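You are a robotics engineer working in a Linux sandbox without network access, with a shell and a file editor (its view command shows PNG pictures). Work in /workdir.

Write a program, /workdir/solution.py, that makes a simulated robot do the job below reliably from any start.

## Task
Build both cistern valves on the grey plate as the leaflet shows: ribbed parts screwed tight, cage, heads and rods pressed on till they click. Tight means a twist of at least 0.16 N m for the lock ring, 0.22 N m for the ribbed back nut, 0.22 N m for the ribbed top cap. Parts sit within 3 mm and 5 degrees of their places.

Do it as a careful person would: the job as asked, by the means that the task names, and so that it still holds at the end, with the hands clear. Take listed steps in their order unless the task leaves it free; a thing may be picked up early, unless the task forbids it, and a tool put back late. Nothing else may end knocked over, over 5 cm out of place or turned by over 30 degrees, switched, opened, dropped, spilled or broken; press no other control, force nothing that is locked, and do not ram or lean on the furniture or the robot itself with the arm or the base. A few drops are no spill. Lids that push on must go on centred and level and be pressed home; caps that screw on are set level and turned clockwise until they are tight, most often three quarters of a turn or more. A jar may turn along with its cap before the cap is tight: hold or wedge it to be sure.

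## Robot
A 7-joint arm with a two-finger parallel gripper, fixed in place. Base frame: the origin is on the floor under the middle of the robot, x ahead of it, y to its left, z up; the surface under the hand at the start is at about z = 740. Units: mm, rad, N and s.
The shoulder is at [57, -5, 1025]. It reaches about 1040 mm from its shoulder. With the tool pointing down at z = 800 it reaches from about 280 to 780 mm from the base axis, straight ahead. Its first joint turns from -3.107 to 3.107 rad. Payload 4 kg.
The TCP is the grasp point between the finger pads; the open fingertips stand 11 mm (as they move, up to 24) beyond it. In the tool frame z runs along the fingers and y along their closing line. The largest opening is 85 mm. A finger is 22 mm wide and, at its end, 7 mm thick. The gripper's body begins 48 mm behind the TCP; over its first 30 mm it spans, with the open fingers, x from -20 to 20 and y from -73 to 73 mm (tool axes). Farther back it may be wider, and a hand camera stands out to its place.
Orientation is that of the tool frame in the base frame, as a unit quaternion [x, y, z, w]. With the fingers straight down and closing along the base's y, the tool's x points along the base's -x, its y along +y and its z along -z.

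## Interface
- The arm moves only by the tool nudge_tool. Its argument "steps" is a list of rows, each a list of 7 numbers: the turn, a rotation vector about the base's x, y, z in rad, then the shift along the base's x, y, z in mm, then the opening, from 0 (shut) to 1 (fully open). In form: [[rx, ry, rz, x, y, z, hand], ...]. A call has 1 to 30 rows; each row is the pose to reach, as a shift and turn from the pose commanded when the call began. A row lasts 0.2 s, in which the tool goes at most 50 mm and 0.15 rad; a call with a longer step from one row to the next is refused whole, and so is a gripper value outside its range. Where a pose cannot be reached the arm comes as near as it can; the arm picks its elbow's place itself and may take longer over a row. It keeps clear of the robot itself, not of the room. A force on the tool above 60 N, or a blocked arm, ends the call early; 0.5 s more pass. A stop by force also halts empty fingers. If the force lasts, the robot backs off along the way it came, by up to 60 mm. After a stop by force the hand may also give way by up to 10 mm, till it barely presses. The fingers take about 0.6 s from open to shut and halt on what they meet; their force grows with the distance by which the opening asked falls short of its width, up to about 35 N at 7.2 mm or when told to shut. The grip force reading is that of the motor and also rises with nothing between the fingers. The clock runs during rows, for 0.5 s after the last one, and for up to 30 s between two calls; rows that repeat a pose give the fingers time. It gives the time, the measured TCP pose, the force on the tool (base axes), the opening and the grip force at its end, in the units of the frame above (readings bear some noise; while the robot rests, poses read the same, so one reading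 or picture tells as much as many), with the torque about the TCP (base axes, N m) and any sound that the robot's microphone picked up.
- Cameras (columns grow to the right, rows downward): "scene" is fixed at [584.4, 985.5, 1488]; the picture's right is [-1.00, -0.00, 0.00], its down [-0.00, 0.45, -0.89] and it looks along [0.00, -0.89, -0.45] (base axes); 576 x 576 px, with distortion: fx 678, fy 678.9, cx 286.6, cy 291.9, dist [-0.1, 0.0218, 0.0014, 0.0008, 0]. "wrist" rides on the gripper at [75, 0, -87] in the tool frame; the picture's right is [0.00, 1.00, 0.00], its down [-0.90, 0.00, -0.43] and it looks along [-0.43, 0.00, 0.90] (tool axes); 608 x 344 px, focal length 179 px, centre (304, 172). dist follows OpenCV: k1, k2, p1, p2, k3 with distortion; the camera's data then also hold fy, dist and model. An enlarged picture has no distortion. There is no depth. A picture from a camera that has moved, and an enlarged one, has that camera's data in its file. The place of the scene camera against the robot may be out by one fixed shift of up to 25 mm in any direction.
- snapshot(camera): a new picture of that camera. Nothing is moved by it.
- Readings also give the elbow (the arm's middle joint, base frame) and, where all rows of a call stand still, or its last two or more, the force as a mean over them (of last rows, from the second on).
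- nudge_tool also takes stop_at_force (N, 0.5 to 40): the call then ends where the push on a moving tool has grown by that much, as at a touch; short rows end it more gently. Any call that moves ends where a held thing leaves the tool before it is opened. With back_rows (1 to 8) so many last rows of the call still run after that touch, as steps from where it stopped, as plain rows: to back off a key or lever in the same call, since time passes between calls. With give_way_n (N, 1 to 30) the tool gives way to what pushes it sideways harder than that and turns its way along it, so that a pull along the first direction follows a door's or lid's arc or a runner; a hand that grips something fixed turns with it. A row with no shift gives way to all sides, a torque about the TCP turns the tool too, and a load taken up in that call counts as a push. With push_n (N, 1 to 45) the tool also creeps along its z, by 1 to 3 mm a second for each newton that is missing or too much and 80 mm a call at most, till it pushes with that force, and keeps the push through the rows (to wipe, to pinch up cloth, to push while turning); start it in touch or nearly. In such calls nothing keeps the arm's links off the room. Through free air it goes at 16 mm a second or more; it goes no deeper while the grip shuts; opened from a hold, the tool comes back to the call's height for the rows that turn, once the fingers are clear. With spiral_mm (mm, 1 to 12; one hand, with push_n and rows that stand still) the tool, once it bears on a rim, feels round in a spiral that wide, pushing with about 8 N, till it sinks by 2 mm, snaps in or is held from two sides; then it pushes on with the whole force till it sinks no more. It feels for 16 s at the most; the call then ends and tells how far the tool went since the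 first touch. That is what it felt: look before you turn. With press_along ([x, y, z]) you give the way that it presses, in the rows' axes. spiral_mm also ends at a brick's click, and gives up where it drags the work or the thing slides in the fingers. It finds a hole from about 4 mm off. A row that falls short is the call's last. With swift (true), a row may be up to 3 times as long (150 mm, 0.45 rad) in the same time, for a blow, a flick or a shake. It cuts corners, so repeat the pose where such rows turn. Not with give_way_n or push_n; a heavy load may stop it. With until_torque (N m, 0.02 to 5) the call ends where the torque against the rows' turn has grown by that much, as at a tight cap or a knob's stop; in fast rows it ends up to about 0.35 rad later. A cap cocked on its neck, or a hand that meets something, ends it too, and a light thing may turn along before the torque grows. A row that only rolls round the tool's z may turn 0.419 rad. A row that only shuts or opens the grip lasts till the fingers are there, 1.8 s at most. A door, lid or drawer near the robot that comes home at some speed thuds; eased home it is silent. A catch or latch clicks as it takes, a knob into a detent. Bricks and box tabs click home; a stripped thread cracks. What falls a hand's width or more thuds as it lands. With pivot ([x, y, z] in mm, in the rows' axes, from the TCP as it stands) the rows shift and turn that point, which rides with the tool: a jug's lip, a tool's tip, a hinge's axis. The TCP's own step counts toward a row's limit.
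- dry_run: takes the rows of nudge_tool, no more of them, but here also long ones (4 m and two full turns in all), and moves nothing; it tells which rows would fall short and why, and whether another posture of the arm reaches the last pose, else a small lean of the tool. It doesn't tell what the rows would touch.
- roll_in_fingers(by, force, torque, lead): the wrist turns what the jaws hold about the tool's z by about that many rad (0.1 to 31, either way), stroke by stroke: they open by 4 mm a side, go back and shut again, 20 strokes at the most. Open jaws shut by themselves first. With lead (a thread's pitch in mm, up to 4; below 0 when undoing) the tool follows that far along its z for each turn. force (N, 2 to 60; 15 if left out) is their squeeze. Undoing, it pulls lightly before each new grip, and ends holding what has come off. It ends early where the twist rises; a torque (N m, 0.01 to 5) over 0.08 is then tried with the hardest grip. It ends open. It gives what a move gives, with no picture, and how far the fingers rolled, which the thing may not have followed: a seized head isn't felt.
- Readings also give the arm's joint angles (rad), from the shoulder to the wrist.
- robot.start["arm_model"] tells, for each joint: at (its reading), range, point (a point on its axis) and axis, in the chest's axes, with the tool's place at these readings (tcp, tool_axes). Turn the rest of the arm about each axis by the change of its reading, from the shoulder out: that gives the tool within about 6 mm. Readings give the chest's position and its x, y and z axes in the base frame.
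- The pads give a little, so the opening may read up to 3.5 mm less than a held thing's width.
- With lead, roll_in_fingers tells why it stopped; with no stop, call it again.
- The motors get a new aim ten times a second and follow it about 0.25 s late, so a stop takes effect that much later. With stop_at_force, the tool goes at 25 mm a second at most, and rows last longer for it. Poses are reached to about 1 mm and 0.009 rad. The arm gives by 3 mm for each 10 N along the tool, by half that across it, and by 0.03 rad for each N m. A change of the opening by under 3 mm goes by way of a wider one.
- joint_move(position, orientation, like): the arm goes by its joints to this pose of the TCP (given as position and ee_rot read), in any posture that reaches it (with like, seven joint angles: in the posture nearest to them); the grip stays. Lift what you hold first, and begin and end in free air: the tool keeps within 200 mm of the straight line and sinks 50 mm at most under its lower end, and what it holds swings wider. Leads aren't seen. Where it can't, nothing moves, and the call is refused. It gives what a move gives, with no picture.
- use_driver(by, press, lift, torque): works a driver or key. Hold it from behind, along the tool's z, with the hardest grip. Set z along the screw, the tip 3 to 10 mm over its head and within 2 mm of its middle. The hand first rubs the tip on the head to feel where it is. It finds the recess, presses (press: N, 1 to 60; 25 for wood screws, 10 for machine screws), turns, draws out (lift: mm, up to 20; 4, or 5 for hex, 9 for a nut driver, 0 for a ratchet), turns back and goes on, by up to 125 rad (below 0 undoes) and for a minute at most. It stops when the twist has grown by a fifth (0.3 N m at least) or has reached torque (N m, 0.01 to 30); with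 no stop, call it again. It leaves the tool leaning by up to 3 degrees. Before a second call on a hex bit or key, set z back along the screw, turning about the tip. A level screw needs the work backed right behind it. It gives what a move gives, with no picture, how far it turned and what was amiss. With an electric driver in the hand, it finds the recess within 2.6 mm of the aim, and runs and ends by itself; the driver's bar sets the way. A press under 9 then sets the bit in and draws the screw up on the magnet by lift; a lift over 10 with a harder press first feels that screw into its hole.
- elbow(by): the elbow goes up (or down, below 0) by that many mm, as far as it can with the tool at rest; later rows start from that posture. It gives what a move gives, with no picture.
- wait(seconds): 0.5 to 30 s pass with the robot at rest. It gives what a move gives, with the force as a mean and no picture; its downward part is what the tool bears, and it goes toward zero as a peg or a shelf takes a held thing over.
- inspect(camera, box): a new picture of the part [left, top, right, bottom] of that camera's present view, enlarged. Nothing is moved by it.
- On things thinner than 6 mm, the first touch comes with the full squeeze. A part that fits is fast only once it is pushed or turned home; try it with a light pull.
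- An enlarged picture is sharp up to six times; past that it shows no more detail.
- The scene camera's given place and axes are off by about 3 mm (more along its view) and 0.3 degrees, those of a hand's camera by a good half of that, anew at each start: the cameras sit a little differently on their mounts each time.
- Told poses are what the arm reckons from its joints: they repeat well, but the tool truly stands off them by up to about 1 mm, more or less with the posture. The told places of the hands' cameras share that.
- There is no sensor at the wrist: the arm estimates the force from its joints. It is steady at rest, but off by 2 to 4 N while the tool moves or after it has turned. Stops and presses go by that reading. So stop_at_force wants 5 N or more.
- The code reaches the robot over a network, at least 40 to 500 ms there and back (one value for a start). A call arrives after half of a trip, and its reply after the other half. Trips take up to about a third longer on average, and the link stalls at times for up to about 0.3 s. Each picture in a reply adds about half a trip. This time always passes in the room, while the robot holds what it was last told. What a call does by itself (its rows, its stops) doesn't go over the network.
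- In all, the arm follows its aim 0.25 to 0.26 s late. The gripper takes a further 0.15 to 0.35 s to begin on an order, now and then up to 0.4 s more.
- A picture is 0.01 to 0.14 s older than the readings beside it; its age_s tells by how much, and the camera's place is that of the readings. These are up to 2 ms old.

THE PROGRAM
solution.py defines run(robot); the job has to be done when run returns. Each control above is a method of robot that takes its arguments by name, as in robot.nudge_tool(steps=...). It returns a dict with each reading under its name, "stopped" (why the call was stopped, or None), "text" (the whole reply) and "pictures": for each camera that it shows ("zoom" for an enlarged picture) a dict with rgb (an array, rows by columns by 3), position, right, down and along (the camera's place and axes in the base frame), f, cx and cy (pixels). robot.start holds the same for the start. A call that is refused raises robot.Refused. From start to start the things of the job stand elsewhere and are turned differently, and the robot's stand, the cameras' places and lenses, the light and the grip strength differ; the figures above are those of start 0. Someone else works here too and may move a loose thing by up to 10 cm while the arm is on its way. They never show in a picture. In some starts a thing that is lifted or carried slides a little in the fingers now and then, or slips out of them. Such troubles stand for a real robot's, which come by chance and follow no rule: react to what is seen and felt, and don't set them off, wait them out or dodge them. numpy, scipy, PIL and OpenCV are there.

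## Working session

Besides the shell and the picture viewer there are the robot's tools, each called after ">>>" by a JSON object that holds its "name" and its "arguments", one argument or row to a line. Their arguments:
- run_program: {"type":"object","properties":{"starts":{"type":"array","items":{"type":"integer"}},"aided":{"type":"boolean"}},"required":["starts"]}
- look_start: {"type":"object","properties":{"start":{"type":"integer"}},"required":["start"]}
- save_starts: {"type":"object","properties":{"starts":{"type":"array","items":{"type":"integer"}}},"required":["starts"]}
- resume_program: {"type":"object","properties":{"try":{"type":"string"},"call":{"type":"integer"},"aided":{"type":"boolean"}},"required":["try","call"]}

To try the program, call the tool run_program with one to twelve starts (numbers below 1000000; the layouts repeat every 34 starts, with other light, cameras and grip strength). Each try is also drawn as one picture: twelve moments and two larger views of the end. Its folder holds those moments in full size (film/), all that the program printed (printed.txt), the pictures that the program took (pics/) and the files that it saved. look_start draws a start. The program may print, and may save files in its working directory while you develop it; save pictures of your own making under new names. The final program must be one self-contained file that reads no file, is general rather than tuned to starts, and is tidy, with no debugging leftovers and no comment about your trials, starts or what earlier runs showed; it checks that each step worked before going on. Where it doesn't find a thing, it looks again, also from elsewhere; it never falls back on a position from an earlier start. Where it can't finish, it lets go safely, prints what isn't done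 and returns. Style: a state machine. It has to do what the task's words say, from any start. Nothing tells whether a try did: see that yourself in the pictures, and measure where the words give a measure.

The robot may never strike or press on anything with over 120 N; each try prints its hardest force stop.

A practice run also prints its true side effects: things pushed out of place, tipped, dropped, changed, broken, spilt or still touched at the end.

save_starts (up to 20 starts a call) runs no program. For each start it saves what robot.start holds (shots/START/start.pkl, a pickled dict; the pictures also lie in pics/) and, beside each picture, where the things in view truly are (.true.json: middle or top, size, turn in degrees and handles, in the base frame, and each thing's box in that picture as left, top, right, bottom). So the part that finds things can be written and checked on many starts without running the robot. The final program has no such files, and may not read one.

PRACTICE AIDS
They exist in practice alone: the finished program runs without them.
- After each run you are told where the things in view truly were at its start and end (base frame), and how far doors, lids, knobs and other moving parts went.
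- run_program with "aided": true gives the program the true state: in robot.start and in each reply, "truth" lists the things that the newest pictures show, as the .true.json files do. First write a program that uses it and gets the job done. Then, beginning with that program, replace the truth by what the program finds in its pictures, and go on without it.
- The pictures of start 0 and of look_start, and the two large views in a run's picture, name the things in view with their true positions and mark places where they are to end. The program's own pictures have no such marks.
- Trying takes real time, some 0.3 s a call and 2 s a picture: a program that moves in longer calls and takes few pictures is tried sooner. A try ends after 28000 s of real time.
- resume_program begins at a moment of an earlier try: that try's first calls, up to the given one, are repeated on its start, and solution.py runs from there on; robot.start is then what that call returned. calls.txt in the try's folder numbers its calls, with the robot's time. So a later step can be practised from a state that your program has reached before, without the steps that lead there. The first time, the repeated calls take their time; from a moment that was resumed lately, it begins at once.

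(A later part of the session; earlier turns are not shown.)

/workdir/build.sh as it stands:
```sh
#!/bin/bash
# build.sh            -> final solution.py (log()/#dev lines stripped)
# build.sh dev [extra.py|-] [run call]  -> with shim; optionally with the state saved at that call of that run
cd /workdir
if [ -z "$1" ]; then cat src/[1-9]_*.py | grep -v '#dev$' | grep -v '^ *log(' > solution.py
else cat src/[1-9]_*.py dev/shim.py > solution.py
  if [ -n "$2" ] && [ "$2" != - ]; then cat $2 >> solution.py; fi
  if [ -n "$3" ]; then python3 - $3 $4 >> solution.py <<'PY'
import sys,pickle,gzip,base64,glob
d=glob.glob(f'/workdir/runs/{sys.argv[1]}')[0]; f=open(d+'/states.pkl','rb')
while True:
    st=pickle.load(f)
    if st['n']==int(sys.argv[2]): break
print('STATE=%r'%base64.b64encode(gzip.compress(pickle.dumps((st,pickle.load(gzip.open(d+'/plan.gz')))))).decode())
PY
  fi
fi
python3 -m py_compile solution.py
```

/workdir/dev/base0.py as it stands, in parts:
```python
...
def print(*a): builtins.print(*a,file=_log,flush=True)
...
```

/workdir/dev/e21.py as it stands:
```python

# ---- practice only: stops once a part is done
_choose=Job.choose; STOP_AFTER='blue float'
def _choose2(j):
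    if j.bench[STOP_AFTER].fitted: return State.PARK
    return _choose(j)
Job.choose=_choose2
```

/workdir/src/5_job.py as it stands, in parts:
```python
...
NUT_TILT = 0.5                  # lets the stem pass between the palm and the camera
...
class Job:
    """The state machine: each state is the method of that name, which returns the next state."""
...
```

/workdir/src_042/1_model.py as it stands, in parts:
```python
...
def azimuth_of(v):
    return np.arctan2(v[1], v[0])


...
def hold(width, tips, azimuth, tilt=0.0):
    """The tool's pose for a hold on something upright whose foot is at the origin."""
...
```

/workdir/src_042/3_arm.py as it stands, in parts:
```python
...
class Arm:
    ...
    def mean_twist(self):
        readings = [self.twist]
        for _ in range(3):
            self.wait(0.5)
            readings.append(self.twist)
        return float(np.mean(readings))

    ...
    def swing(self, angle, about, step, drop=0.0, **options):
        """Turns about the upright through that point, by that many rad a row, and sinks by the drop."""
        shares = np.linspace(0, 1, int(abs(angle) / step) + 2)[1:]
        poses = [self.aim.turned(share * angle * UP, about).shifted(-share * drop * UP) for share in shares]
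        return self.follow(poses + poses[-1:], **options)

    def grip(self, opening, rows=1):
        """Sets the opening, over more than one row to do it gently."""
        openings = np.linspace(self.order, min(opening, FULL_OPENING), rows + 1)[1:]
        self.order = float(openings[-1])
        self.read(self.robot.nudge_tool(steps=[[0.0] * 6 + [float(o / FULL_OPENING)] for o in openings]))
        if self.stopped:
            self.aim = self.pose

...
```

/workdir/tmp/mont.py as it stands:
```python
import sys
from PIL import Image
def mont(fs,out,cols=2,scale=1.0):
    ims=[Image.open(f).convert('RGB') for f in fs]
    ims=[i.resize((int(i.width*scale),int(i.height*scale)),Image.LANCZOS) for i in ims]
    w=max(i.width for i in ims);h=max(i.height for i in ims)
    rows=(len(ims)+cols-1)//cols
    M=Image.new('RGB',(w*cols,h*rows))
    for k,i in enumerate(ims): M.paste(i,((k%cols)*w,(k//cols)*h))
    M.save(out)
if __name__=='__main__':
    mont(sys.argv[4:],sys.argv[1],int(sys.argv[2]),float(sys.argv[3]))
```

>>> {"name": "run_program", "arguments": {
  "starts": [27,28,29,30,31,32,33]
}}

```text
start 27: the program ran to its end; ended at 1869 s after 715 calls; force stops 0; side effects: none; picture: runs/042_start27/film.png
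truly, at the start (base frame, mm): flush seal middle [708.0, -117.0, 747.0], turned -70.0 degrees; overflow pipe middle [683.0, -21.0, 807.0], turned 151.0 degrees; weight ring middle [923.0, -10.0, 746.0], turned -45.0 degrees; yellow float middle [573.0, -122.0, 758.0], turned 131.0 degrees; rubber washer middle [352.0, -379.0, 744.0], turned 108.0 degrees; blue float middle [531.0, -1.0, 764.0], turned 107.0 degrees; inlet filter middle [568.0, -192.0, 758.0], turned 147.0 degrees; diaphragm plug middle [420.0, -307.0, 751.0], turned -35.0 degrees; valve cage middle [832.0, -154.0, 796.0], turned -6.0 degrees; lock ring middle [759.0, -277.0, 749.0], turned -4.0 degrees; rod head middle [799.0, 132.0, 758.0], turned 61.0 degrees; green push rod middle [389.0, -479.0, 768.0], turned 46.0 degrees; orange push rod middle [251.0, -366.0, 768.0], turned -131.0 degrees; ribbed back nut middle [584.0, -394.0, 748.0], turned 70.0 degrees; inlet head middle [477.0, -396.0, 764.0], turned 162.0 degrees; ribbed top cap middle [260.0, -564.0, 748.0], turned -47.0 degrees
truly, at the end (base frame, mm): overflow pipe middle [636.0, -212.0, 843.0], turned 133.0 degrees; weight ring middle [636.0, -212.0, 786.0], turned -33.0 degrees; yellow float middle [635.0, -212.0, 810.0], turned 119.0 degrees; blue float middle [562.0, -286.0, 809.0], turned 76.0 degrees; diaphragm plug middle [562.0, -286.0, 907.0], turned 20.0 degrees; valve cage middle [636.0, -212.0, 820.0], turned 87.0 degrees; lock ring middle [636.0, -212.0, 870.0], turned 88.0 degrees; rod head middle [636.0, -212.0, 915.0], turned -135.0 degrees; green push rod middle [646.0, -202.0, 949.0], turned 79.0 degrees; orange push rod middle [626.0, -222.0, 949.0], turned -26.0 degrees; ribbed back nut middle [562.0,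 -286.0, 777.0], turned 61.0 degrees; inlet head middle [562.0, -286.0, 882.0], turned -130.0 degrees; ribbed top cap middle [562.0, -287.0, 900.0], turned 18.0 degrees
The ribbed back nut took a twist of over 0.31 N m.
The lock ring took a twist of 0.32 N m.
The ribbed top cap took a twist of 0.48 N m.
The ribbed top cap took a twist of 0.28 N m.
The ribbed top cap took a twist of 0.46 N m.
Both valves are built.

start 28: the program ran to its end; ended at 1818 s after 744 calls; force stops 0; side effects: none; picture: runs/042_start28/film.png
truly, at the start (base frame, mm): flush seal middle [561.0, -66.0, 747.0], turned 167.0 degrees; overflow pipe middle [522.0, -336.0, 807.0], turned -148.0 degrees; weight ring middle [418.0, -24.0, 746.0], turned -144.0 degrees; yellow float middle [361.0, -351.0, 758.0], turned -13.0 degrees; rubber washer middle [168.0, -505.0, 744.0], turned 117.0 degrees; blue float middle [187.0, -347.0, 764.0], turned -89.0 degrees; inlet filter middle [497.0, -403.0, 758.0], turned 14.0 degrees; diaphragm plug middle [407.0, -413.0, 751.0], turned -39.0 degrees; valve cage middle [720.0, -37.0, 796.0], turned -18.0 degrees; rod head middle [638.0, -188.0, 758.0], turned 111.0 degrees; green push rod middle [183.0, -573.0, 768.0], turned -171.0 degrees; orange push rod middle [95.0, -563.0, 768.0], turned 126.0 degrees; ribbed back nut middle [261.0, -475.0, 748.0], turned 62.0 degrees; inlet head middle [402.0, -143.0, 764.0], turned 100.0 degrees; ribbed top cap middle [57.0, -472.0, 748.0], turned 44.0 degrees; rod stand middle [325.0, -509.0, 750.0], turned -135.0 degrees
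truly, at the end (base frame, mm): overflow pipe middle [495.0, -212.0, 843.0], turned -165.0 degrees; weight ring middle [494.0, -212.0, 786.0], turned 156.0 degrees; yellow float middle [494.0, -212.0, 810.0], turned 55.0 degrees; rubber washer middle [420.0, -287.0, 764.0], turned 156.0 degrees; blue float middle [421.0, -287.0, 809.0], turned -56.0 degrees; diaphragm plug middle [421.0, -287.0, 907.0], turned 58.0 degrees; valve cage middle [495.0, -212.0, 820.0], turned -81.0 degrees; lock ring middle [495.0, -212.0, 870.0], turned -49.0 degrees; rod head middle [495.0, -212.0, 915.0], turned -135.0 degrees; green push rod middle [505.0, -202.0, 949.0], turned -114.0 degrees; orange push rod middle [485.0, -222.0, 949.0], turned -104.0 degrees; ribbed back nut middle [421.0, -286.0, 777.0], turned 67.0 degrees; inlet head middle [420.0, -287.0, 882.0], turned 170.0 degrees; ribbed top cap middle [420.0, -287.0, 900.0], turned 160.0 degrees
The ribbed back nut took a twist of over 0.31 N m.
The lock ring took a twist of 0.31 N m.
The ribbed top cap took a twist of 0.49 N m.
The ribbed top cap took a twist of 0.12 N m.
The ribbed top cap took a twist of 0.44 N m.
The ribbed top cap took a twist of 0.10 N m.
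The ribbed top cap took a twist of 0.36 N m.
Both valves are built.

start 29: the program ran to its end; ended at 1677 s after 722 calls; force stops 0; side effects: none; picture: runs/042_start29/film.png
truly, at the start (base frame, mm): flush seal middle [396.0, 252.0, 747.0], turned 54.0 degrees; overflow pipe middle [413.0, 335.0, 807.0], turned 141.0 degrees; weight ring middle [462.0, 580.0, 746.0], turned 70.0 degrees; yellow float middle [369.0, 673.0, 758.0], turned 117.0 degrees; rubber washer middle [580.0, 41.0, 744.0], turned 68.0 degrees; blue float middle [430.0, 177.0, 764.0], turned -160.0 degrees; inlet filter middle [724.0, 9.0, 758.0], turned -134.0 degrees; diaphragm plug middle [736.0, 61.0, 751.0], turned 51.0 degrees; valve cage middle [553.0, 477.0, 796.0], turned 41.0 degrees; lock ring middle [147.0, 538.0, 749.0], turned 2.0 degrees; rod head middle [385.0, 475.0, 758.0], turned 48.0 degrees; green push rod middle [743.0, 209.0, 768.0], turned -99.0 degrees; orange push rod middle [765.0, 282.0, 768.0], turned 36.0 degrees; ribbed back nut middle [876.0, -1.0, 748.0], turned 1.0 degrees; inlet head middle [591.0, -35.0, 764.0], turned -111.0 degrees; ribbed top cap middle [714.0, 128.0, 748.0], turned 42.0 degrees
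truly, at the end (base frame, mm): overflow pipe middle [530.0, 318.0, 843.0], turned 118.0 degrees; weight ring middle [530.0, 319.0, 786.0], turned 36.0 degrees; yellow float middle [529.0, 318.0, 810.0], turned 77.0 degrees; rubber washer middle [604.0, 244.0, 764.0], turned 134.0 degrees; blue float middle [605.0, 244.0, 809.0], turned -164.0 degrees; diaphragm plug middle [603.0, 243.0, 907.0], turned 18.0 degrees; valve cage middle [530.0, 318.0, 820.0], turned 37.0 degrees; lock ring middle [530.0, 318.0, 870.0], turned 34.0 degrees; rod head middle [530.0, 318.0, 915.0], turned -47.0 degrees; green push rod middle [521.0, 329.0, 949.0], turned -80.0 degrees; orange push rod middle [540.0, 308.0, 949.0], turned -65.0 degrees; ribbed back nut middle [605.0, 244.0, 777.0], turned -22.0 degrees; inlet head middle [604.0, 244.0, 882.0], turned -129.0 degrees; ribbed top cap middle [604.0, 244.0, 901.0], turned -18.0 degrees
The ribbed back nut took a twist of over 0.31 N m.
The lock ring took a twist of 0.14 N m.
The lock ring took a twist of 0.26 N m.
The lock ring took a twist of 0.32 N m.
The ribbed top cap took a twist of 0.58 N m.
The ribbed top cap took a twist of 0.22 N m.
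The ribbed top cap took a twist of 0.94 N m.
Both valves are built.

start 30: the program ran to its end; ended at 1605 s after 691 calls; force stops 0; side effects: none; picture: runs/042_start30/film.png
truly, at the start (base frame, mm): flush seal middle [728.0, -163.0, 747.0], turned 73.0 degrees; overflow pipe middle [613.0, -106.0, 807.0], turned -68.0 degrees; weight ring middle [717.0, -14.0, 746.0], turned 96.0 degrees; yellow float middle [779.0, -286.0, 758.0], turned -155.0 degrees; rubber washer middle [523.0, -545.0, 744.0], turned -124.0 degrees; blue float middle [636.0, -429.0, 764.0], turned -170.0 degrees; inlet filter middle [261.0, -439.0, 758.0], turned -45.0 degrees; diaphragm plug middle [333.0, -513.0, 751.0], turned -68.0 degrees; valve cage middle [893.0, 122.0, 796.0], turned -75.0 degrees; lock ring middle [676.0, 66.0, 749.0], turned -126.0 degrees; rod head middle [816.0, 0.0, 758.0], turned -51.0 degrees; green push rod middle [407.0, -396.0, 768.0], turned 158.0 degrees; orange push rod middle [683.0, -209.0, 768.0], turned -173.0 degrees; ribbed back nut middle [331.0, -399.0, 748.0], turned -35.0 degrees; inlet head middle [285.0, -345.0, 764.0], turned -97.0 degrees; ribbed top cap middle [161.0, -475.0, 748.0], turned 52.0 degrees
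truly, at the end (base frame, mm): overflow pipe middle [601.0, -248.0, 843.0], turned -84.0 degrees; weight ring middle [601.0, -248.0, 786.0], turned 78.0 degrees; yellow float middle [601.0, -248.0, 810.0], turned -167.0 degrees; rubber washer middle [526.0, -323.0, 764.0], turned -101.0 degrees; blue float middle [527.0, -322.0, 809.0], turned -170.0 degrees; diaphragm plug middle [526.0, -322.0, 907.0], turned 58.0 degrees; valve cage middle [601.0, -248.0, 820.0], turned -34.0 degrees; lock ring middle [601.0, -248.0, 870.0], turned -52.0 degrees; rod head middle [601.0, -248.0, 915.0], turned -135.0 degrees; green push rod middle [611.0, -238.0, 949.0], turned -177.0 degrees; orange push rod middle [592.0, -258.0, 949.0], turned -108.0 degrees; ribbed back nut middle [527.0, -322.0, 777.0], turned -25.0 degrees; inlet head middle [526.0, -322.0, 882.0], turned 34.0 degrees; ribbed top cap middle [526.0, -322.0, 900.0], turned 177.0 degrees
The ribbed back nut took a twist of over 0.31 N m.
The lock ring took a twist of 0.32 N m.
The ribbed top cap took a twist of 0.41 N m.
The ribbed top cap took a twist of 0.83 N m.
Both valves are built.

start 31: the program ran to its end; ended at 1782 s after 755 calls; force stops 0; side effects: none; picture: runs/042_start31/film.png
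truly, at the start (base frame, mm): flush seal middle [310.0, 351.0, 747.0], turned -126.0 degrees; overflow pipe middle [360.0, 200.0, 807.0], turned 170.0 degrees; weight ring middle [552.0, 264.0, 746.0], turned 100.0 degrees; yellow float middle [402.0, 269.0, 758.0], turned -100.0 degrees; rubber washer middle [384.0, -15.0, 744.0], turned -117.0 degrees; blue float middle [616.0, 16.0, 764.0], turned -148.0 degrees; inlet filter middle [406.0, 72.0, 758.0], turned 85.0 degrees; diaphragm plug middle [453.0, -180.0, 751.0], turned 80.0 degrees; valve cage middle [519.0, 439.0, 796.0], turned 72.0 degrees; lock ring middle [406.0, 433.0, 749.0], turned -84.0 degrees; rod head middle [529.0, 573.0, 758.0], turned 79.0 degrees; green push rod middle [361.0, -67.0, 768.0], turned -36.0 degrees; orange push rod middle [688.0, 75.0, 768.0], turned 62.0 degrees; ribbed back nut middle [548.0, -319.0, 748.0], turned -28.0 degrees; inlet head middle [396.0, -122.0, 764.0], turned -122.0 degrees; ribbed top cap middle [333.0, -377.0, 748.0], turned 113.0 degrees
truly, at the end (base frame, mm): overflow pipe middle [500.0, 150.0, 843.0], turned 126.0 degrees; weight ring middle [500.0, 150.0, 786.0], turned 66.0 degrees; yellow float middle [500.0, 150.0, 810.0], turned -149.0 degrees; rubber washer middle [500.0, 45.0, 764.0], turned -142.0 degrees; blue float middle [500.0, 45.0, 809.0], turned -142.0 degrees; diaphragm plug middle [500.0, 45.0, 907.0], turned -135.0 degrees; valve cage middle [500.0, 150.0, 820.0], turned -55.0 degrees; lock ring middle [500.0, 150.0, 870.0], turned 144.0 degrees; rod head middle [500.0, 150.0, 915.0], turned -91.0 degrees; green push rod middle [500.0, 164.0, 949.0], turned -6.0 degrees; orange push rod middle [500.0, 136.0, 949.0],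 turned -11.0 degrees; ribbed back nut middle [500.0, 45.0, 777.0], turned -8.0 degrees; inlet head middle [500.0, 45.0, 882.0], turned 21.0 degrees; ribbed top cap middle [500.0, 45.0, 900.0], turned -88.0 degrees
The lock ring took a twist of 0.50 N m.
The ribbed top cap took a twist of 0.66 N m.
The ribbed top cap took a twist of 0.53 N m.
Both valves are built.

start 32: the program ran to its end; ended at 2052 s after 760 calls; force stops 0; side effects: none; picture: runs/042_start32/film.png
truly, at the start (base frame, mm): flush seal middle [815.0, -98.0, 747.0], turned 134.0 degrees; overflow pipe middle [530.0, -484.0, 807.0], turned 131.0 degrees; weight ring middle [572.0, -63.0, 746.0], turned -111.0 degrees; yellow float middle [684.0, 50.0, 758.0], turned -58.0 degrees; rubber washer middle [428.0, -286.0, 744.0], turned -32.0 degrees; blue float middle [719.0, -312.0, 764.0], turned -46.0 degrees; inlet filter middle [403.0, -325.0, 758.0], turned 73.0 degrees; diaphragm plug middle [474.0, -409.0, 751.0], turned 42.0 degrees; valve cage middle [849.0, -191.0, 796.0], turned -150.0 degrees; lock ring middle [488.0, -168.0, 749.0], turned 150.0 degrees; rod head middle [856.0, 53.0, 758.0], turned -19.0 degrees; green push rod middle [271.0, -483.0, 768.0], turned 51.0 degrees; orange push rod middle [564.0, -180.0, 768.0], turned 147.0 degrees; ribbed back nut middle [307.0, -443.0, 748.0], turned 106.0 degrees; inlet head middle [125.0, -463.0, 764.0], turned -167.0 degrees; ribbed top cap middle [296.0, -651.0, 748.0], turned -116.0 degrees
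truly, at the end (base frame, mm): overflow pipe middle [601.0, -248.0, 843.0], turned 158.0 degrees; blue float middle [527.0, -322.0, 809.0], turned -53.0 degrees; diaphragm plug middle [526.0, -322.0, 907.0], turned -131.0 degrees; valve cage middle [601.0, -248.0, 820.0], turned -57.0 degrees; lock ring middle [601.0, -248.0, 870.0], turned -111.0 degrees; rod head middle [601.0, -248.0, 915.0], turned -134.0 degrees; green push rod middle [611.0, -238.0, 949.0], turned 92.0 degrees; orange push rod middle [591.0, -258.0, 949.0], turned 75.0 degrees; inlet head middle [527.0, -322.0, 882.0], turned 42.0 degrees; ribbed top cap middle [526.0, -322.0, 900.0], turned 54.0 degrees
The ribbed back nut has slipped out of the fingers.
The ribbed back nut took a twist of over 0.31 N m.
The valve cage has slipped out of the fingers.
The lock ring took a twist of 0.25 N m.
The lock ring took a twist of 0.37 N m.
The ribbed top cap took a twist of 0.64 N m.
The ribbed top cap took a twist of 0.69 N m.
Both valves are built.

start 33: the program ran to its end; ended at 1672 s after 699 calls; force stops 0; side effects: none; picture: runs/042_start33/film.png
truly, at the start (base frame, mm): flush seal middle [690.0, -111.0, 747.0], turned -28.0 degrees; overflow pipe middle [960.0, 10.0, 807.0], turned -162.0 degrees; weight ring middle [790.0, -57.0, 746.0], turned -71.0 degrees; yellow float middle [685.0, 90.0, 758.0], turned -87.0 degrees; rubber washer middle [328.0, -462.0, 744.0], turned -15.0 degrees; blue float middle [645.0, -391.0, 764.0], turned 103.0 degrees; inlet filter middle [486.0, -390.0, 758.0], turned -127.0 degrees; diaphragm plug middle [229.0, -519.0, 751.0], turned -72.0 degrees; valve cage middle [843.0, -227.0, 796.0], turned 71.0 degrees;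 lock ring middle [580.0, -95.0, 749.0], turned -94.0 degrees; rod head middle [816.0, 64.0, 758.0], turned -153.0 degrees; green push rod middle [444.0, -431.0, 768.0], turned 117.0 degrees; orange push rod middle [477.0, -348.0, 768.0], turned -132.0 degrees; ribbed back nut middle [599.0, -486.0, 748.0], turned 86.0 degrees; inlet head middle [288.0, -305.0, 764.0], turned -38.0 degrees; ribbed top cap middle [266.0, -393.0, 748.0], turned -103.0 degrees
truly, at the end (base frame, mm): blue float middle [563.0, -286.0, 809.0], turned 105.0 degrees; diaphragm plug middle [562.0, -287.0, 907.0], turned -43.0 degrees; valve cage middle [636.0, -212.0, 820.0], turned 113.0 degrees; lock ring middle [636.0, -212.0, 870.0], turned -43.0 degrees; rod head middle [636.0, -213.0, 915.0], turned -135.0 degrees; green push rod middle [646.0, -203.0, 949.0], turned 150.0 degrees; orange push rod middle [626.0, -223.0, 949.0], turned -53.0 degrees; ribbed top cap middle [562.0, -287.0, 900.0], turned -111.0 degrees
The ribbed back nut has slipped out of the fingers.
The ribbed back nut took a twist of over 0.31 N m.
The lock ring took a twist of 0.25 N m.
The lock ring took a twist of 0.29 N m.
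The ribbed top cap took a twist of 0.62 N m.
The ribbed top cap took a twist of 0.42 N m.
Both valves are built.
```

```bash
cd /workdir; for s in 30 31; do echo "-- $s"; awk '{print $4}' runs/042_start$s/calls.txt | sed -n 1,330p | cut -c1 | tr -d '\n'; echo; done; ls runs/042_start33/pics | tail -4; ls runs/042_start33/film
```

```text
-- 30
swnjijijijijijijijijijijijijijijijijijijnnininnnjinnnnjnijijnnininnnjninnnnjnnijinjnnininnnjinnnnjnnnnnnnnnnnnnnnnnnnnnnnjnnnnnnnnnnnnnnnnnnnnnnnnnnnnnnnnjnnnnjnnnnjnnnnnnnnnnnnnnnnnnnnnnnnnnnnnnnnnjnnijijnininnnjninnnnjnnijijnnininnnjinnnnnjnijijnnininnnjinnnnjnijijnnininnnjinnnnjnijijnnininnnjinnnnnjnnijijnnininnnjinnnnnnjniji
-- 31
swnjijijijijijijijijijijijijijijijijijijijijijijnnininnnjinnnnjnijijnnininnnjninnnnjnnijinjnnininnnjinnnnjnnnnnnnnnnnjnnnnnnnnnnnnnnnnnnnnjnnnnnnnnnnnnnnnnjnnnnnnnnnnnnnnnnjnnnnnnnnnnnnnnnnjnnnnnnnnnnnnnnnnnnnnjnnnnnnnnnnnnnnnnnnnnnnnnnnjnnijijnininnnjninnnnjnnijijnnininnnjinnnnnjnijinjnnininnnjinnnnjnijinjnninjnnjijijijijijijij
756_zoom.json
756_zoom.png
758_zoom.json
758_zoom.png
00_0s.png
01_55s.png
02_119s.png
03_171s.png
04_245s.png
05_402s.png
06_553s.png
07_862s.png
08_1011s.png
09_1195s.png
10_1491s.png
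11_1672s.png
```

View /workdir/runs/042_start33/film.png

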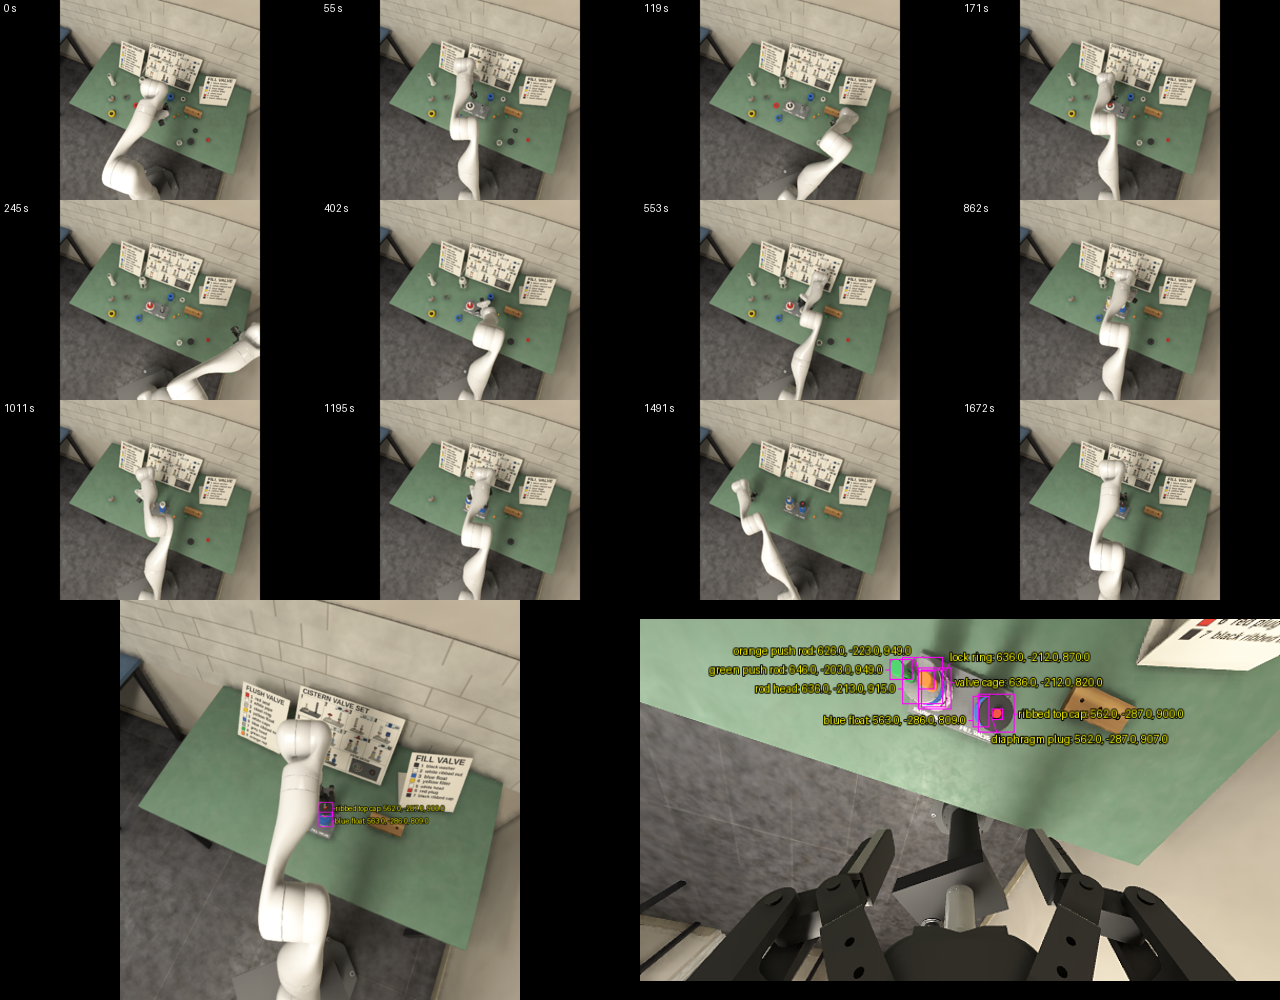

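```bash
cd /workdir && sed "s/STOP_AFTER='blue float'/STOP_AFTER='ribbed back nut'/" dev/e21.py > dev/e24.py && ./build.sh dev dev/e24.py; python3 tmp/mont.py tmp/m.png 2 1 runs/042_start33/pics/$(ls runs/042_start33/pics | grep png | tail -14 | head -1) runs/042_start33/pics/758_zoom.png runs/042_start32/film/11* runs/042_start31/film/11*; cat tmp/nut.py
```

```text
import re,sys,glob
for d in sorted(glob.glob('runs/'+sys.argv[1]+'_*')):
    on=False; out=[]; g=None
    for l in open(d+'/log.txt'):
        if '== ' in l: on='WIND_NUT' in l
        if not on: continue
        if 'until_torque' in l:
            m=re.search(r'stopped in row (\d+)',l); out.append(m.group(1) if m else '.')
            g=re.search(r' w [\d.]+ ([\d.]+)',l).group(1)
    print(d[5:],g,' '.join(out)[:170])
```

>>> {"name": "run_program", "arguments": {
  "starts": [31],
  "aided": true
}}

```text
start 31: the program ran to its end; ended at 566 s after 241 calls; force stops 0; side effects: none; picture: runs/043_start31/film.png
truly, at the start (base frame, mm): flush seal middle [310.0, 351.0, 747.0], turned -126.0 degrees; overflow pipe middle [360.0, 200.0, 807.0], turned 170.0 degrees; weight ring middle [552.0, 264.0, 746.0], turned 100.0 degrees; yellow float middle [402.0, 269.0, 758.0], turned -100.0 degrees; rubber washer middle [384.0, -15.0, 744.0], turned -117.0 degrees; blue float middle [616.0, 16.0, 764.0], turned -148.0 degrees; inlet filter middle [406.0, 72.0, 758.0], turned 85.0 degrees; diaphragm plug middle [453.0, -180.0, 751.0], turned 80.0 degrees; valve cage middle [519.0, 439.0, 796.0], turned 72.0 degrees; lock ring middle [406.0, 433.0, 749.0], turned -84.0 degrees; rod head middle [529.0, 573.0, 758.0], turned 79.0 degrees; green push rod middle [361.0, -67.0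, 768.0], turned -36.0 degrees; orange push rod middle [688.0, 75.0, 768.0], turned 62.0 degrees; ribbed back nut middle [548.0, -319.0, 748.0], turned -28.0 degrees; inlet head middle [396.0, -122.0, 764.0], turned -122.0 degrees; ribbed top cap middle [333.0, -377.0, 748.0], turned 113.0 degrees
truly, at the end (base frame, mm): flush seal middle [500.0, 150.0, 779.0], turned -160.0 degrees; overflow pipe middle [360.0, 200.0, 807.0], turned 170.0 degrees; weight ring middle [552.0, 264.0, 746.0], turned 100.0 degrees; yellow float middle [402.0, 269.0, 758.0], turned -100.0 degrees; rubber washer middle [501.0, 45.0, 764.0], turned -140.0 degrees; blue float middle [616.0, 16.0, 764.0], turned -148.0 degrees; inlet filter middle [406.0, 72.0, 758.0], turned 85.0 degrees; diaphragm plug middle [453.0, -180.0, 751.0], turned 80.0 degrees; valve cage middle [519.0, 439.0, 796.0], turned 72.0 degrees; lock ring middle [406.0, 433.0, 749.0], turned -84.0 degrees; rod head middle [529.0, 573.0, 758.0], turned 79.0 degrees; green push rod middle [361.0, -67.0, 768.0], turned -36.0 degrees; orange push rod middle [688.0, 75.0, 768.0], turned 62.0 degrees; ribbed back nut middle [500.0, 45.0, 777.0], turned -13.0 degrees; inlet head middle [396.0, -122.0, 764.0], turned -122.0 degrees; ribbed top cap middle [333.0, -377.0, 748.0], turned 113.0 degrees
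The ribbed back nut took a twist of over 0.31 N m.
Both valves are built.
```

```bash
cd /workdir && ./build.sh; python3 tmp/nut.py 043; python3 tmp/nut.py 035;  python3 tmp/nut.py 037; python3 tmp/nut.py 031; grep -E "wound|arc " runs/043_start31/log.txt | cut -c1-120; n=$(grep wound runs/043_start31/log.txt | head -1 | cut -d' ' -f1); tmp/L 043_start31 $((n-3)) $((n+30)) 230
```

```text
043_start31 24.70 12 15 16 14 13 11 11 . 8 . 13 . . . 9 . . . 15 14 . 8 10 3 3 5
035_start70 42.20 . . . . . . . . . . . . . . . . 10 . 9 2 4 2
035_start71 17.90 . . . . . . . . . . . . . . . . . . 3 3 15 3
035_start72 21.40 . . . 8 13 . . . . 14 5 11 14 12 . 13 9 . 12 . 9 10 . 12 9 14 5 3 4
035_start75 25.20 17 14 . . . 17 . . . . . . . . . . . 9 14 4 5 4
035_start76 23.30 . . . . . . . . . . 9 . . . . . . . . . . . . . . 10 . . . . 5 5 5
035_start77 37.80 . . . . . . . . . . . . . . . . . . . 8 2 2
035_start81 44.30 . . . . . . . . . . . . . . . . . . . . 14 2 2 2
035_start87 23.50 10 13 . 13 . . . . . 10 . 7 11 . . 10 11 13 . . . 9 3 4 3
037_start68 35.50 . . . . . . . . . . . . . . 7 . . . 13 3 3 3
037_start69 30.80 . . . . . . . . . . . . 8 . . . . . 13 2 4 2
037_start73 22.30 . . . . . . . . . . . . . . . . . . . . 13 4 4 9 4
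037_start78 35.20 16 12 . . . 8 . . 16 . 11 . . . . . . 10 8 4 16 7 4
037_start79 24.10 . . . . . . . . . . . . . . . . . . . . 14 5 2 5
037_start80 28.40 10 . . . . . . . 6 . . . . . . 4 . . 15 . 8 . 11 9 2 6 2
037_start82 36.80 . . . . 8 8 . 5 10 . . . . 10 8 . . . . . 9 16 2 2 2
037_start86 29.90 12 . 16 17 . 13 14 . 8 12 14 16 14 13 13 12 . 13 17 . 11 10 4 4 3
031_start0 30.10 . . . . . . . . 9 . . . . . 7 . . . . 5 4 3
031_start10 43.90 . . . . . . . . 6 14 . . . . . . . . 15 3 2 2
031_start12 23.80 . . . . . . . . . . . . . . . . . . . . 5 11 5 5
031_start14 33.40 . . . . . . . . . . . . . . . . . . 3 2 5
031_start15 32.70 . . . . 9 . . . . . . 9 . . . . 14 . . 7 4 3
031_start16 39.00 . . . . . . . . . . . . . . . . . . 2 3 2
031_start17 35.30 17 . . . . . 11 . . . 6 . . . . . . . 9 8 4 2 2
031_start5 24.70 . . . . . . . . . . . . . . . . . . . . 12 4 3 4
107 arc 2.52 0.56
201 wound ribbed back nut TRUE d [ 0.2 -0.1 10.2] foot 30 yaw 121 tilt 0
206 wound ribbed back nut TRUE d [ 0.2 -0.1 11.2] foot 29 yaw 69 tilt 0
211 wound ribbed back nut TRUE d [ 0.2 -0.1 11.2] foot 29 yaw 1 tilt 0
216 wound ribbed back nut TRUE d [ 0.2 -0.1 11.2] foot 29 yaw -6 tilt 0
221 wound ribbed back nut TRUE d [ 0.2 -0.1 11.2] foot 29 yaw -7 tilt 0
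226 wound ribbed back nut TRUE d [ 0.2 -0.1 11.2] foot 29 yaw -12 tilt 0
232 wound ribbed back nut TRUE d [ 0.2 -0.1 11.2] foot 29 yaw -13 tilt 0
198   > nudge {n:1,last:[0,0,0,0,0,0,0.0]} [503.5,43.1,800.2] F [-1.49,-0.69,2.01] T [0.16,-0.45,0.08] w 34.80 25.20 q3,6,7 [-0.12,1.31,2.72] t 488.00  
199   > nudge {until_torque:0.4,n:16,last:[0,0,-1.96,-5.7,-0.4,-0.19,0.0]} [496.9,42.7,799.4] F [3.1,-2.7,1.9] T [0.18,0.99,0.17] w 34.80 25.00 q3,6,7 [-0.32,0.18,2.7] t 492.70  
200   > nudge {n:1,last:[0,0,0,0,0,0,0.68]} [497.5,43.2,799.4] F [3.5,-1.99,1.03] T [0.36,0.68,0.19] w 57.60 0.20 q3,6,7 [-0.32,0.18,2.69] t 494.10  
200 stroke 1.96 29 0
201 wound ribbed back nut TRUE d [ 0.2 -0.1 10.2] foot 30 yaw 121 tilt 0
202   > nudge {n:17,last:[-0,-0,1.96,5.7,0.4,0,0.68]} [503.2,43.1,800.0] F [-0.5,-0.8,0.0] T [-0.05,-0.09,-0.26] w 57.60 0.10 q3,6,7 [-0.02,1.31,2.78] t 499.00  
203   > nudge {n:1,last:[0,0,0,0,0,0,0.0]} [503.3,43.3,799.9] F [-0.36,-0.51,-0.15] T [-0.02,-0.06,-0.23] w 34.00 24.90 q3,6,7 [-0.02,1.31,2.77] t 500.40  
204   > nudge {until_torque:0.31,n:16,last:[0,0,-1.96,-5.7,-0.4,0,0.0]} [500.7,41.4,799.6] F [4.3,0.5,-0.6] T [0.26,0.85,0.36] w 34.00 25.20 q3,6,7 [0.05,0.94,2.43] t 502.90 stopped in row 8:the torque grew by the amount asked; th
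205   > nudge {n:1,last:[0,0,0,0,0,0,0.68]} [500.7,41.4,799.6] F [4.04,0.23,-0.17] T [0.24,0.79,0.32] w 58.40 0.00 q3,6,7 [0.05,0.94,2.44] t 504.10  
205 stroke 0.88 29 0
206 wound ribbed back nut TRUE d [ 0.2 -0.1 11.2] foot 29 yaw 69 tilt 0
207   > nudge {n:9,last:[-0,0,0.88,2.49,1.8,0.19,0.68]} [503.2,43.0,800.1] F [0.2,0.6,-1.8] T [0.05,0.22,0.15] w 58.40 0.00 q3,6,7 [-0.02,1.31,2.78] t 506.70  
208   > nudge {n:1,last:[0,0,0,0,0,0,0.0]} [503.0,43.3,799.9] F [-0.16,0.21,-1.0] T [0.18,-0.05,0.07] w 34.40 24.60 q3,6,7 [-0.02,1.31,2.78] t 507.90  
209   > nudge {until_torque:0.31,n:16,last:[0,0,-1.96,-5.7,-0.4,0,0.0]} [499.5,41.6,799.6] F [3.9,1.1,1.7] T [-0.1,0.58,0.22] w 34.40 25.10 q3,6,7 [0.04,0.75,2.36] t 510.70 stopped in row 10:the torque grew by the amount asked; th
210   > nudge {n:1,last:[0,0,0,0,0,0,0.68]} [499.5,41.6,799.6] F [3.81,0.18,1.09] T [0.13,0.69,0.36] w 58.40 0.10 q3,6,7 [0.04,0.75,2.36] t 511.90  
210 stroke 1.21 29 0
211 wound ribbed back nut TRUE d [ 0.2 -0.1 11.2] foot 29 yaw 1 tilt 0
212   > nudge {n:11,last:[-0,0,1.21,3.69,1.6,0.19,0.68]} [502.8,43.0,800.0] F [-0.4,-0.1,-0.6] T [0.15,0.03,-0.12] w 58.40 0.00 q3,6,7 [-0.03,1.31,2.77] t 514.90  
213   > nudge {n:1,last:[0,0,0,0,0,0,0.0]} [503.1,43.4,800.2] F [-0.67,0.08,-0.49] T [0.15,-0.1,-0.31] w 34.00 24.80 q3,6,7 [-0.03,1.32,2.77] t 516.70  
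214   > nudge {until_torque:0.31,n:16,last:[0,0,-1.96,-5.7,-0.4,0,0.0]} [502.6,42.8,800.1] F [0.9,-0.2,0.7] T [0.07,0.33,-0.16] w 33.20 23.60 q3,6,7 [-0,1.24,2.68] t 517.90 stopped in row 3:the torque grew by the amount asked; the
215   > nudge {n:1,last:[0,0,0,0,0,0,0.68]} [502.6,42.9,800.1] F [0.34,-0.21,0.67] T [-0.04,0.25,0.04] w 58.40 0.00 q3,6,7 [-0,1.25,2.68] t 519.30  
215 stroke 0.21 29 1
216 wound ribbed back nut TRUE d [ 0.2 -0.1 11.2] foot 29 yaw -6 tilt 0
217   > nudge {n:4,last:[-0,-0,0.21,0.59,0.4,-0.31,0.68]} [502.8,43.7,800.0] F [1.0,0.2,-0.1] T [-0.1,0.37,0.09] w 58.40 0.00 q3,6,7 [-0.03,1.3,2.77] t 520.90  
218   > nudge {n:1,last:[0,0,0,0,0,0,0.0]} [502.8,43.7,799.9] F [0.69,0.11,0.7] T [-0.03,0.25,0.07] w 34.80 25.20 q3,6,7 [-0.03,1.31,2.77] t 522.30  
219   > nudge {until_torque:0.31,n:16,last:[0,0,-1.96,-5.7,-0.4,0,0.0]} [502.5,42.8,799.6] F [2.4,0.3,-0.7] T [-0.04,0.54,-0.21] w 33.20 24.90 q3,6,7 [0.01,1.23,2.67] t 523.50 stopped in row 3:the torque grew by the amount asked; 
220   > nudge {n:1,last:[0,0,0,0,0,0,0.68]} [502.6,42.8,799.7] F [1.51,-0.31,-0.58] T [-0.2,0.17,0.17] w 58.40 0.00 q3,6,7 [0,1.23,2.67] t 524.90  
220 stroke 0.24 29 2
221 wound ribbed back nut TRUE d [ 0.2 -0.1 11.2] foot 29 yaw -7 tilt 0
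222   > nudge {n:4,last:[-0,0,0.25,0.69,0.4,0.19,0.68]} [503.8,43.6,800.0] F [1.3,0.8,-0.7] T [-0.24,0.29,0.45] w 58.40 0.10 q3,6,7 [-0.03,1.32,2.77] t 526.50  
223   > nudge {n:1,last:[0,0,0,0,0,0,0.0]} [503.6,43.4,799.9] F [1.08,0.74,-0.24] T [-0.11,0.35,0.36] w 34.80 24.00 q3,6,7 [-0.03,1.32,2.77] t 527.90  
224   > nudge {until_torque:0.31,n:16,last:[0,0,-1.96,-5.7,-0.4,0,0.0]} [501.3,43.5,799.5] F [0.6,0.7,0.2] T [0.12,0.18,-0.08] w 34.00 24.70 q3,6,7 [0.01,1.17,2.59] t 529.40 stopped in row 5:the torque grew by the amount asked; th
225   > nudge {n:1,last:[0,0,0,0,0,0,0.68]} [502.0,42.5,799.7] F [1.75,-1.44,-0.49] T [0.24,0.26,-0.14] w 58.00 0.20 q3,6,7 [0.01,1.16,2.59] t 530.80  
225 stroke 0.40 29 3
226 wound ribbed back nut TRUE d [ 0.2 -0.1 11.2] foot 29 yaw -12 tilt 0
227   > nudge {n:5,last:[-0,-0,0.4,1.89,-0.3,0.29,0.68]} [504.2,42.4,800.5] F [0.8,0.6,-1.4] T [0.01,0.22,-0.08] w 58.00 0.00 q3,6,7 [-0.01,1.31,2.78] t 532.50  
228   > nudge {n:1,last:[0,0,0,0,0,0,0.0]} [504.3,42.5,800.5] F [1.11,0.35,-0.94] T [-0.16,0.12,-0.2] w 34.80 24.20 q3,6,7 [-0.02,1.31,2.79] t 533.70  
229   > nudge {n:15,last:[-0,0,-0.7,-1.8,-1.52,0,0.0]} [501.4,41.7,799.9] F [-0.1,2.8,-0.4] T [-0.11,0.25,0.19] w 34.80 24.70 q3,6,7 [0.02,1.03,2.48] t 537.30  
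230   > nudge {n:1,last:[0,0,0,0,0,0,0.68]} [501.7,40.8,799.9] F [1.62,0.05,-0.39] T [0.24,0.25,0.01] w 58.00 0.00 q3,6,7 [0.02,1.02,2.47] t 538.70  
231   > nudge {n:3,last:[0,0,-0,0,0,0,0.68]} [501.8,40.8,800.0] F [2.32,-1.48,-1.18] T [0.22,0.24,0.02] w 58.00 0.00 q3,6,7 [0.02,1.02,2.47] t 539.90  
```

```bash
cd /workdir && sed -n 222,242p runs/042_start31/calls.txt; cat > dev/e25.py <<'EOF'

# ---- practice only: how far the nut still turns, and at what twist
def _jrun2(j):
    _job[0]=j; arm=j.arm; r=arm.robot
    def yaw():
        r.snapshot(camera='wrist'); t=_truth['ribbed back nut']; return t['yaw'],t['centre']
    print('start',yaw())
    nut=j.bench['ribbed back nut']
    axis=arm.pose.p-hold(nut.width,nut.tips,azimuth_of(arm.pose.R[:,0]),NUT_TILT).p
    arm.swing(0.3,axis,0.1)
    for angle in (.04,.08,.12,.2,.35,.7,.7):
        home=arm.aim; arm.grip(0); arm.swing(-angle,axis,0.03); a=arm.mean_twist(); arm.grip(58); b=arm.mean_twist()
        print('turn',angle,'twist %.2f'%(a-b),yaw())
        arm.swing(angle,axis,.1)
Job.run=_jrun2
EOF
./build.sh dev dev/e25.py
```

```text
222 518.0 s nudge_tool
223 519.6 s nudge_tool
224 521.0 s nudge_tool
225 522.4 s nudge_tool
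226 523.6 s nudge_tool
227 525.2 s nudge_tool
228 527.1 s nudge_tool
229 530.1 s nudge_tool
230 531.3 s nudge_tool
231 533.9 s nudge_tool
232 535.7 s nudge_tool
233 536.8 s nudge_tool
234 538.0 s nudge_tool
235 538.8 s nudge_tool
236 540.8 s nudge_tool
237 542.8 s nudge_tool
238 550.2 s joint_move
239 551.6 s nudge_tool
240 552.7 s nudge_tool
241 552.8 s inspect
242 559.4 s joint_move
```

>>> {"name": "resume_program", "arguments": {
  "try": "runs/042_start31",
  "call": 236,
  "aided": true
}}

```text
start 31: the program ran to its end; ended at 642 s after 81 calls; force stops 0; side effects: none; picture: runs/044_start31/film.png
truly, at the start (base frame, mm): flush seal middle [310.0, 351.0, 747.0], turned -126.0 degrees; overflow pipe middle [360.0, 200.0, 807.0], turned 170.0 degrees; weight ring middle [552.0, 264.0, 746.0], turned 100.0 degrees; yellow float middle [402.0, 269.0, 758.0], turned -100.0 degrees; rubber washer middle [384.0, -15.0, 744.0], turned -117.0 degrees; blue float middle [616.0, 16.0, 764.0], turned -148.0 degrees; inlet filter middle [406.0, 72.0, 758.0], turned 85.0 degrees; diaphragm plug middle [453.0, -180.0, 751.0], turned 80.0 degrees; valve cage middle [519.0, 439.0, 796.0], turned 72.0 degrees; lock ring middle [406.0, 433.0, 749.0], turned -84.0 degrees; rod head middle [529.0, 573.0, 758.0], turned 79.0 degrees; green push rod middle [361.0, -67.0, 768.0], turned -36.0 degrees; orange push rod middle [688.0, 75.0, 768.0], turned 62.0 degrees; ribbed back nut middle [548.0, -319.0, 748.0], turned -28.0 degrees; inlet head middle [396.0, -122.0, 764.0], turned -122.0 degrees; ribbed top cap middle [333.0, -377.0, 748.0], turned 113.0 degrees
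truly, at the end (base frame, mm): flush seal middle [501.0, 150.0, 779.0], turned -160.0 degrees; overflow pipe middle [360.0, 200.0, 807.0], turned 170.0 degrees; weight ring middle [552.0, 264.0, 746.0], turned 100.0 degrees; yellow float middle [402.0, 269.0, 758.0], turned -100.0 degrees; rubber washer middle [500.0, 45.0, 764.0], turned -142.0 degrees; blue float middle [616.0, 16.0, 764.0], turned -148.0 degrees; inlet filter middle [406.0, 72.0, 758.0], turned 85.0 degrees; diaphragm plug middle [453.0, -180.0, 751.0], turned 80.0 degrees; valve cage middle [519.0, 439.0, 796.0], turned 72.0 degrees; lock ring middle [406.0, 433.0, 749.0], turned -84.0 degrees; rod head middle [529.0, 573.0, 758.0], turned 79.0 degrees; green push rod middle [361.0, -67.0, 768.0], turned -36.0 degrees; orange push rod middle [688.0, 75.0, 768.0], turned 62.0 degrees; ribbed back nut middle [500.0, 45.0, 777.0], turned -15.0 degrees; inlet head middle [396.0, -122.0, 764.0], turned -122.0 degrees; ribbed top cap middle [333.0, -377.0, 748.0], turned 113.0 degrees
start (-8.0, [500.0, 45.0, 777.0])
turn 0.04 twist 0.28 (-10.0, [500.0, 45.0, 777.0])
turn 0.08 twist 0.49 (-12.0, [500.0, 45.0, 777.0])
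turn 0.12 twist 0.03 (-12.0, [500.0, 45.0, 777.0])
turn 0.2 twist 0.18 (-13.0, [500.0, 45.0, 777.0])
turn 0.35 twist 0.05 (-13.0, [500.0, 45.0, 777.0])
turn 0.7 twist 0.19 (-14.0, [500.0, 45.0, 777.0])
turn 0.7 twist 0.44 (-15.0, [500.0, 45.0, 777.0])
Both valves are built.
```

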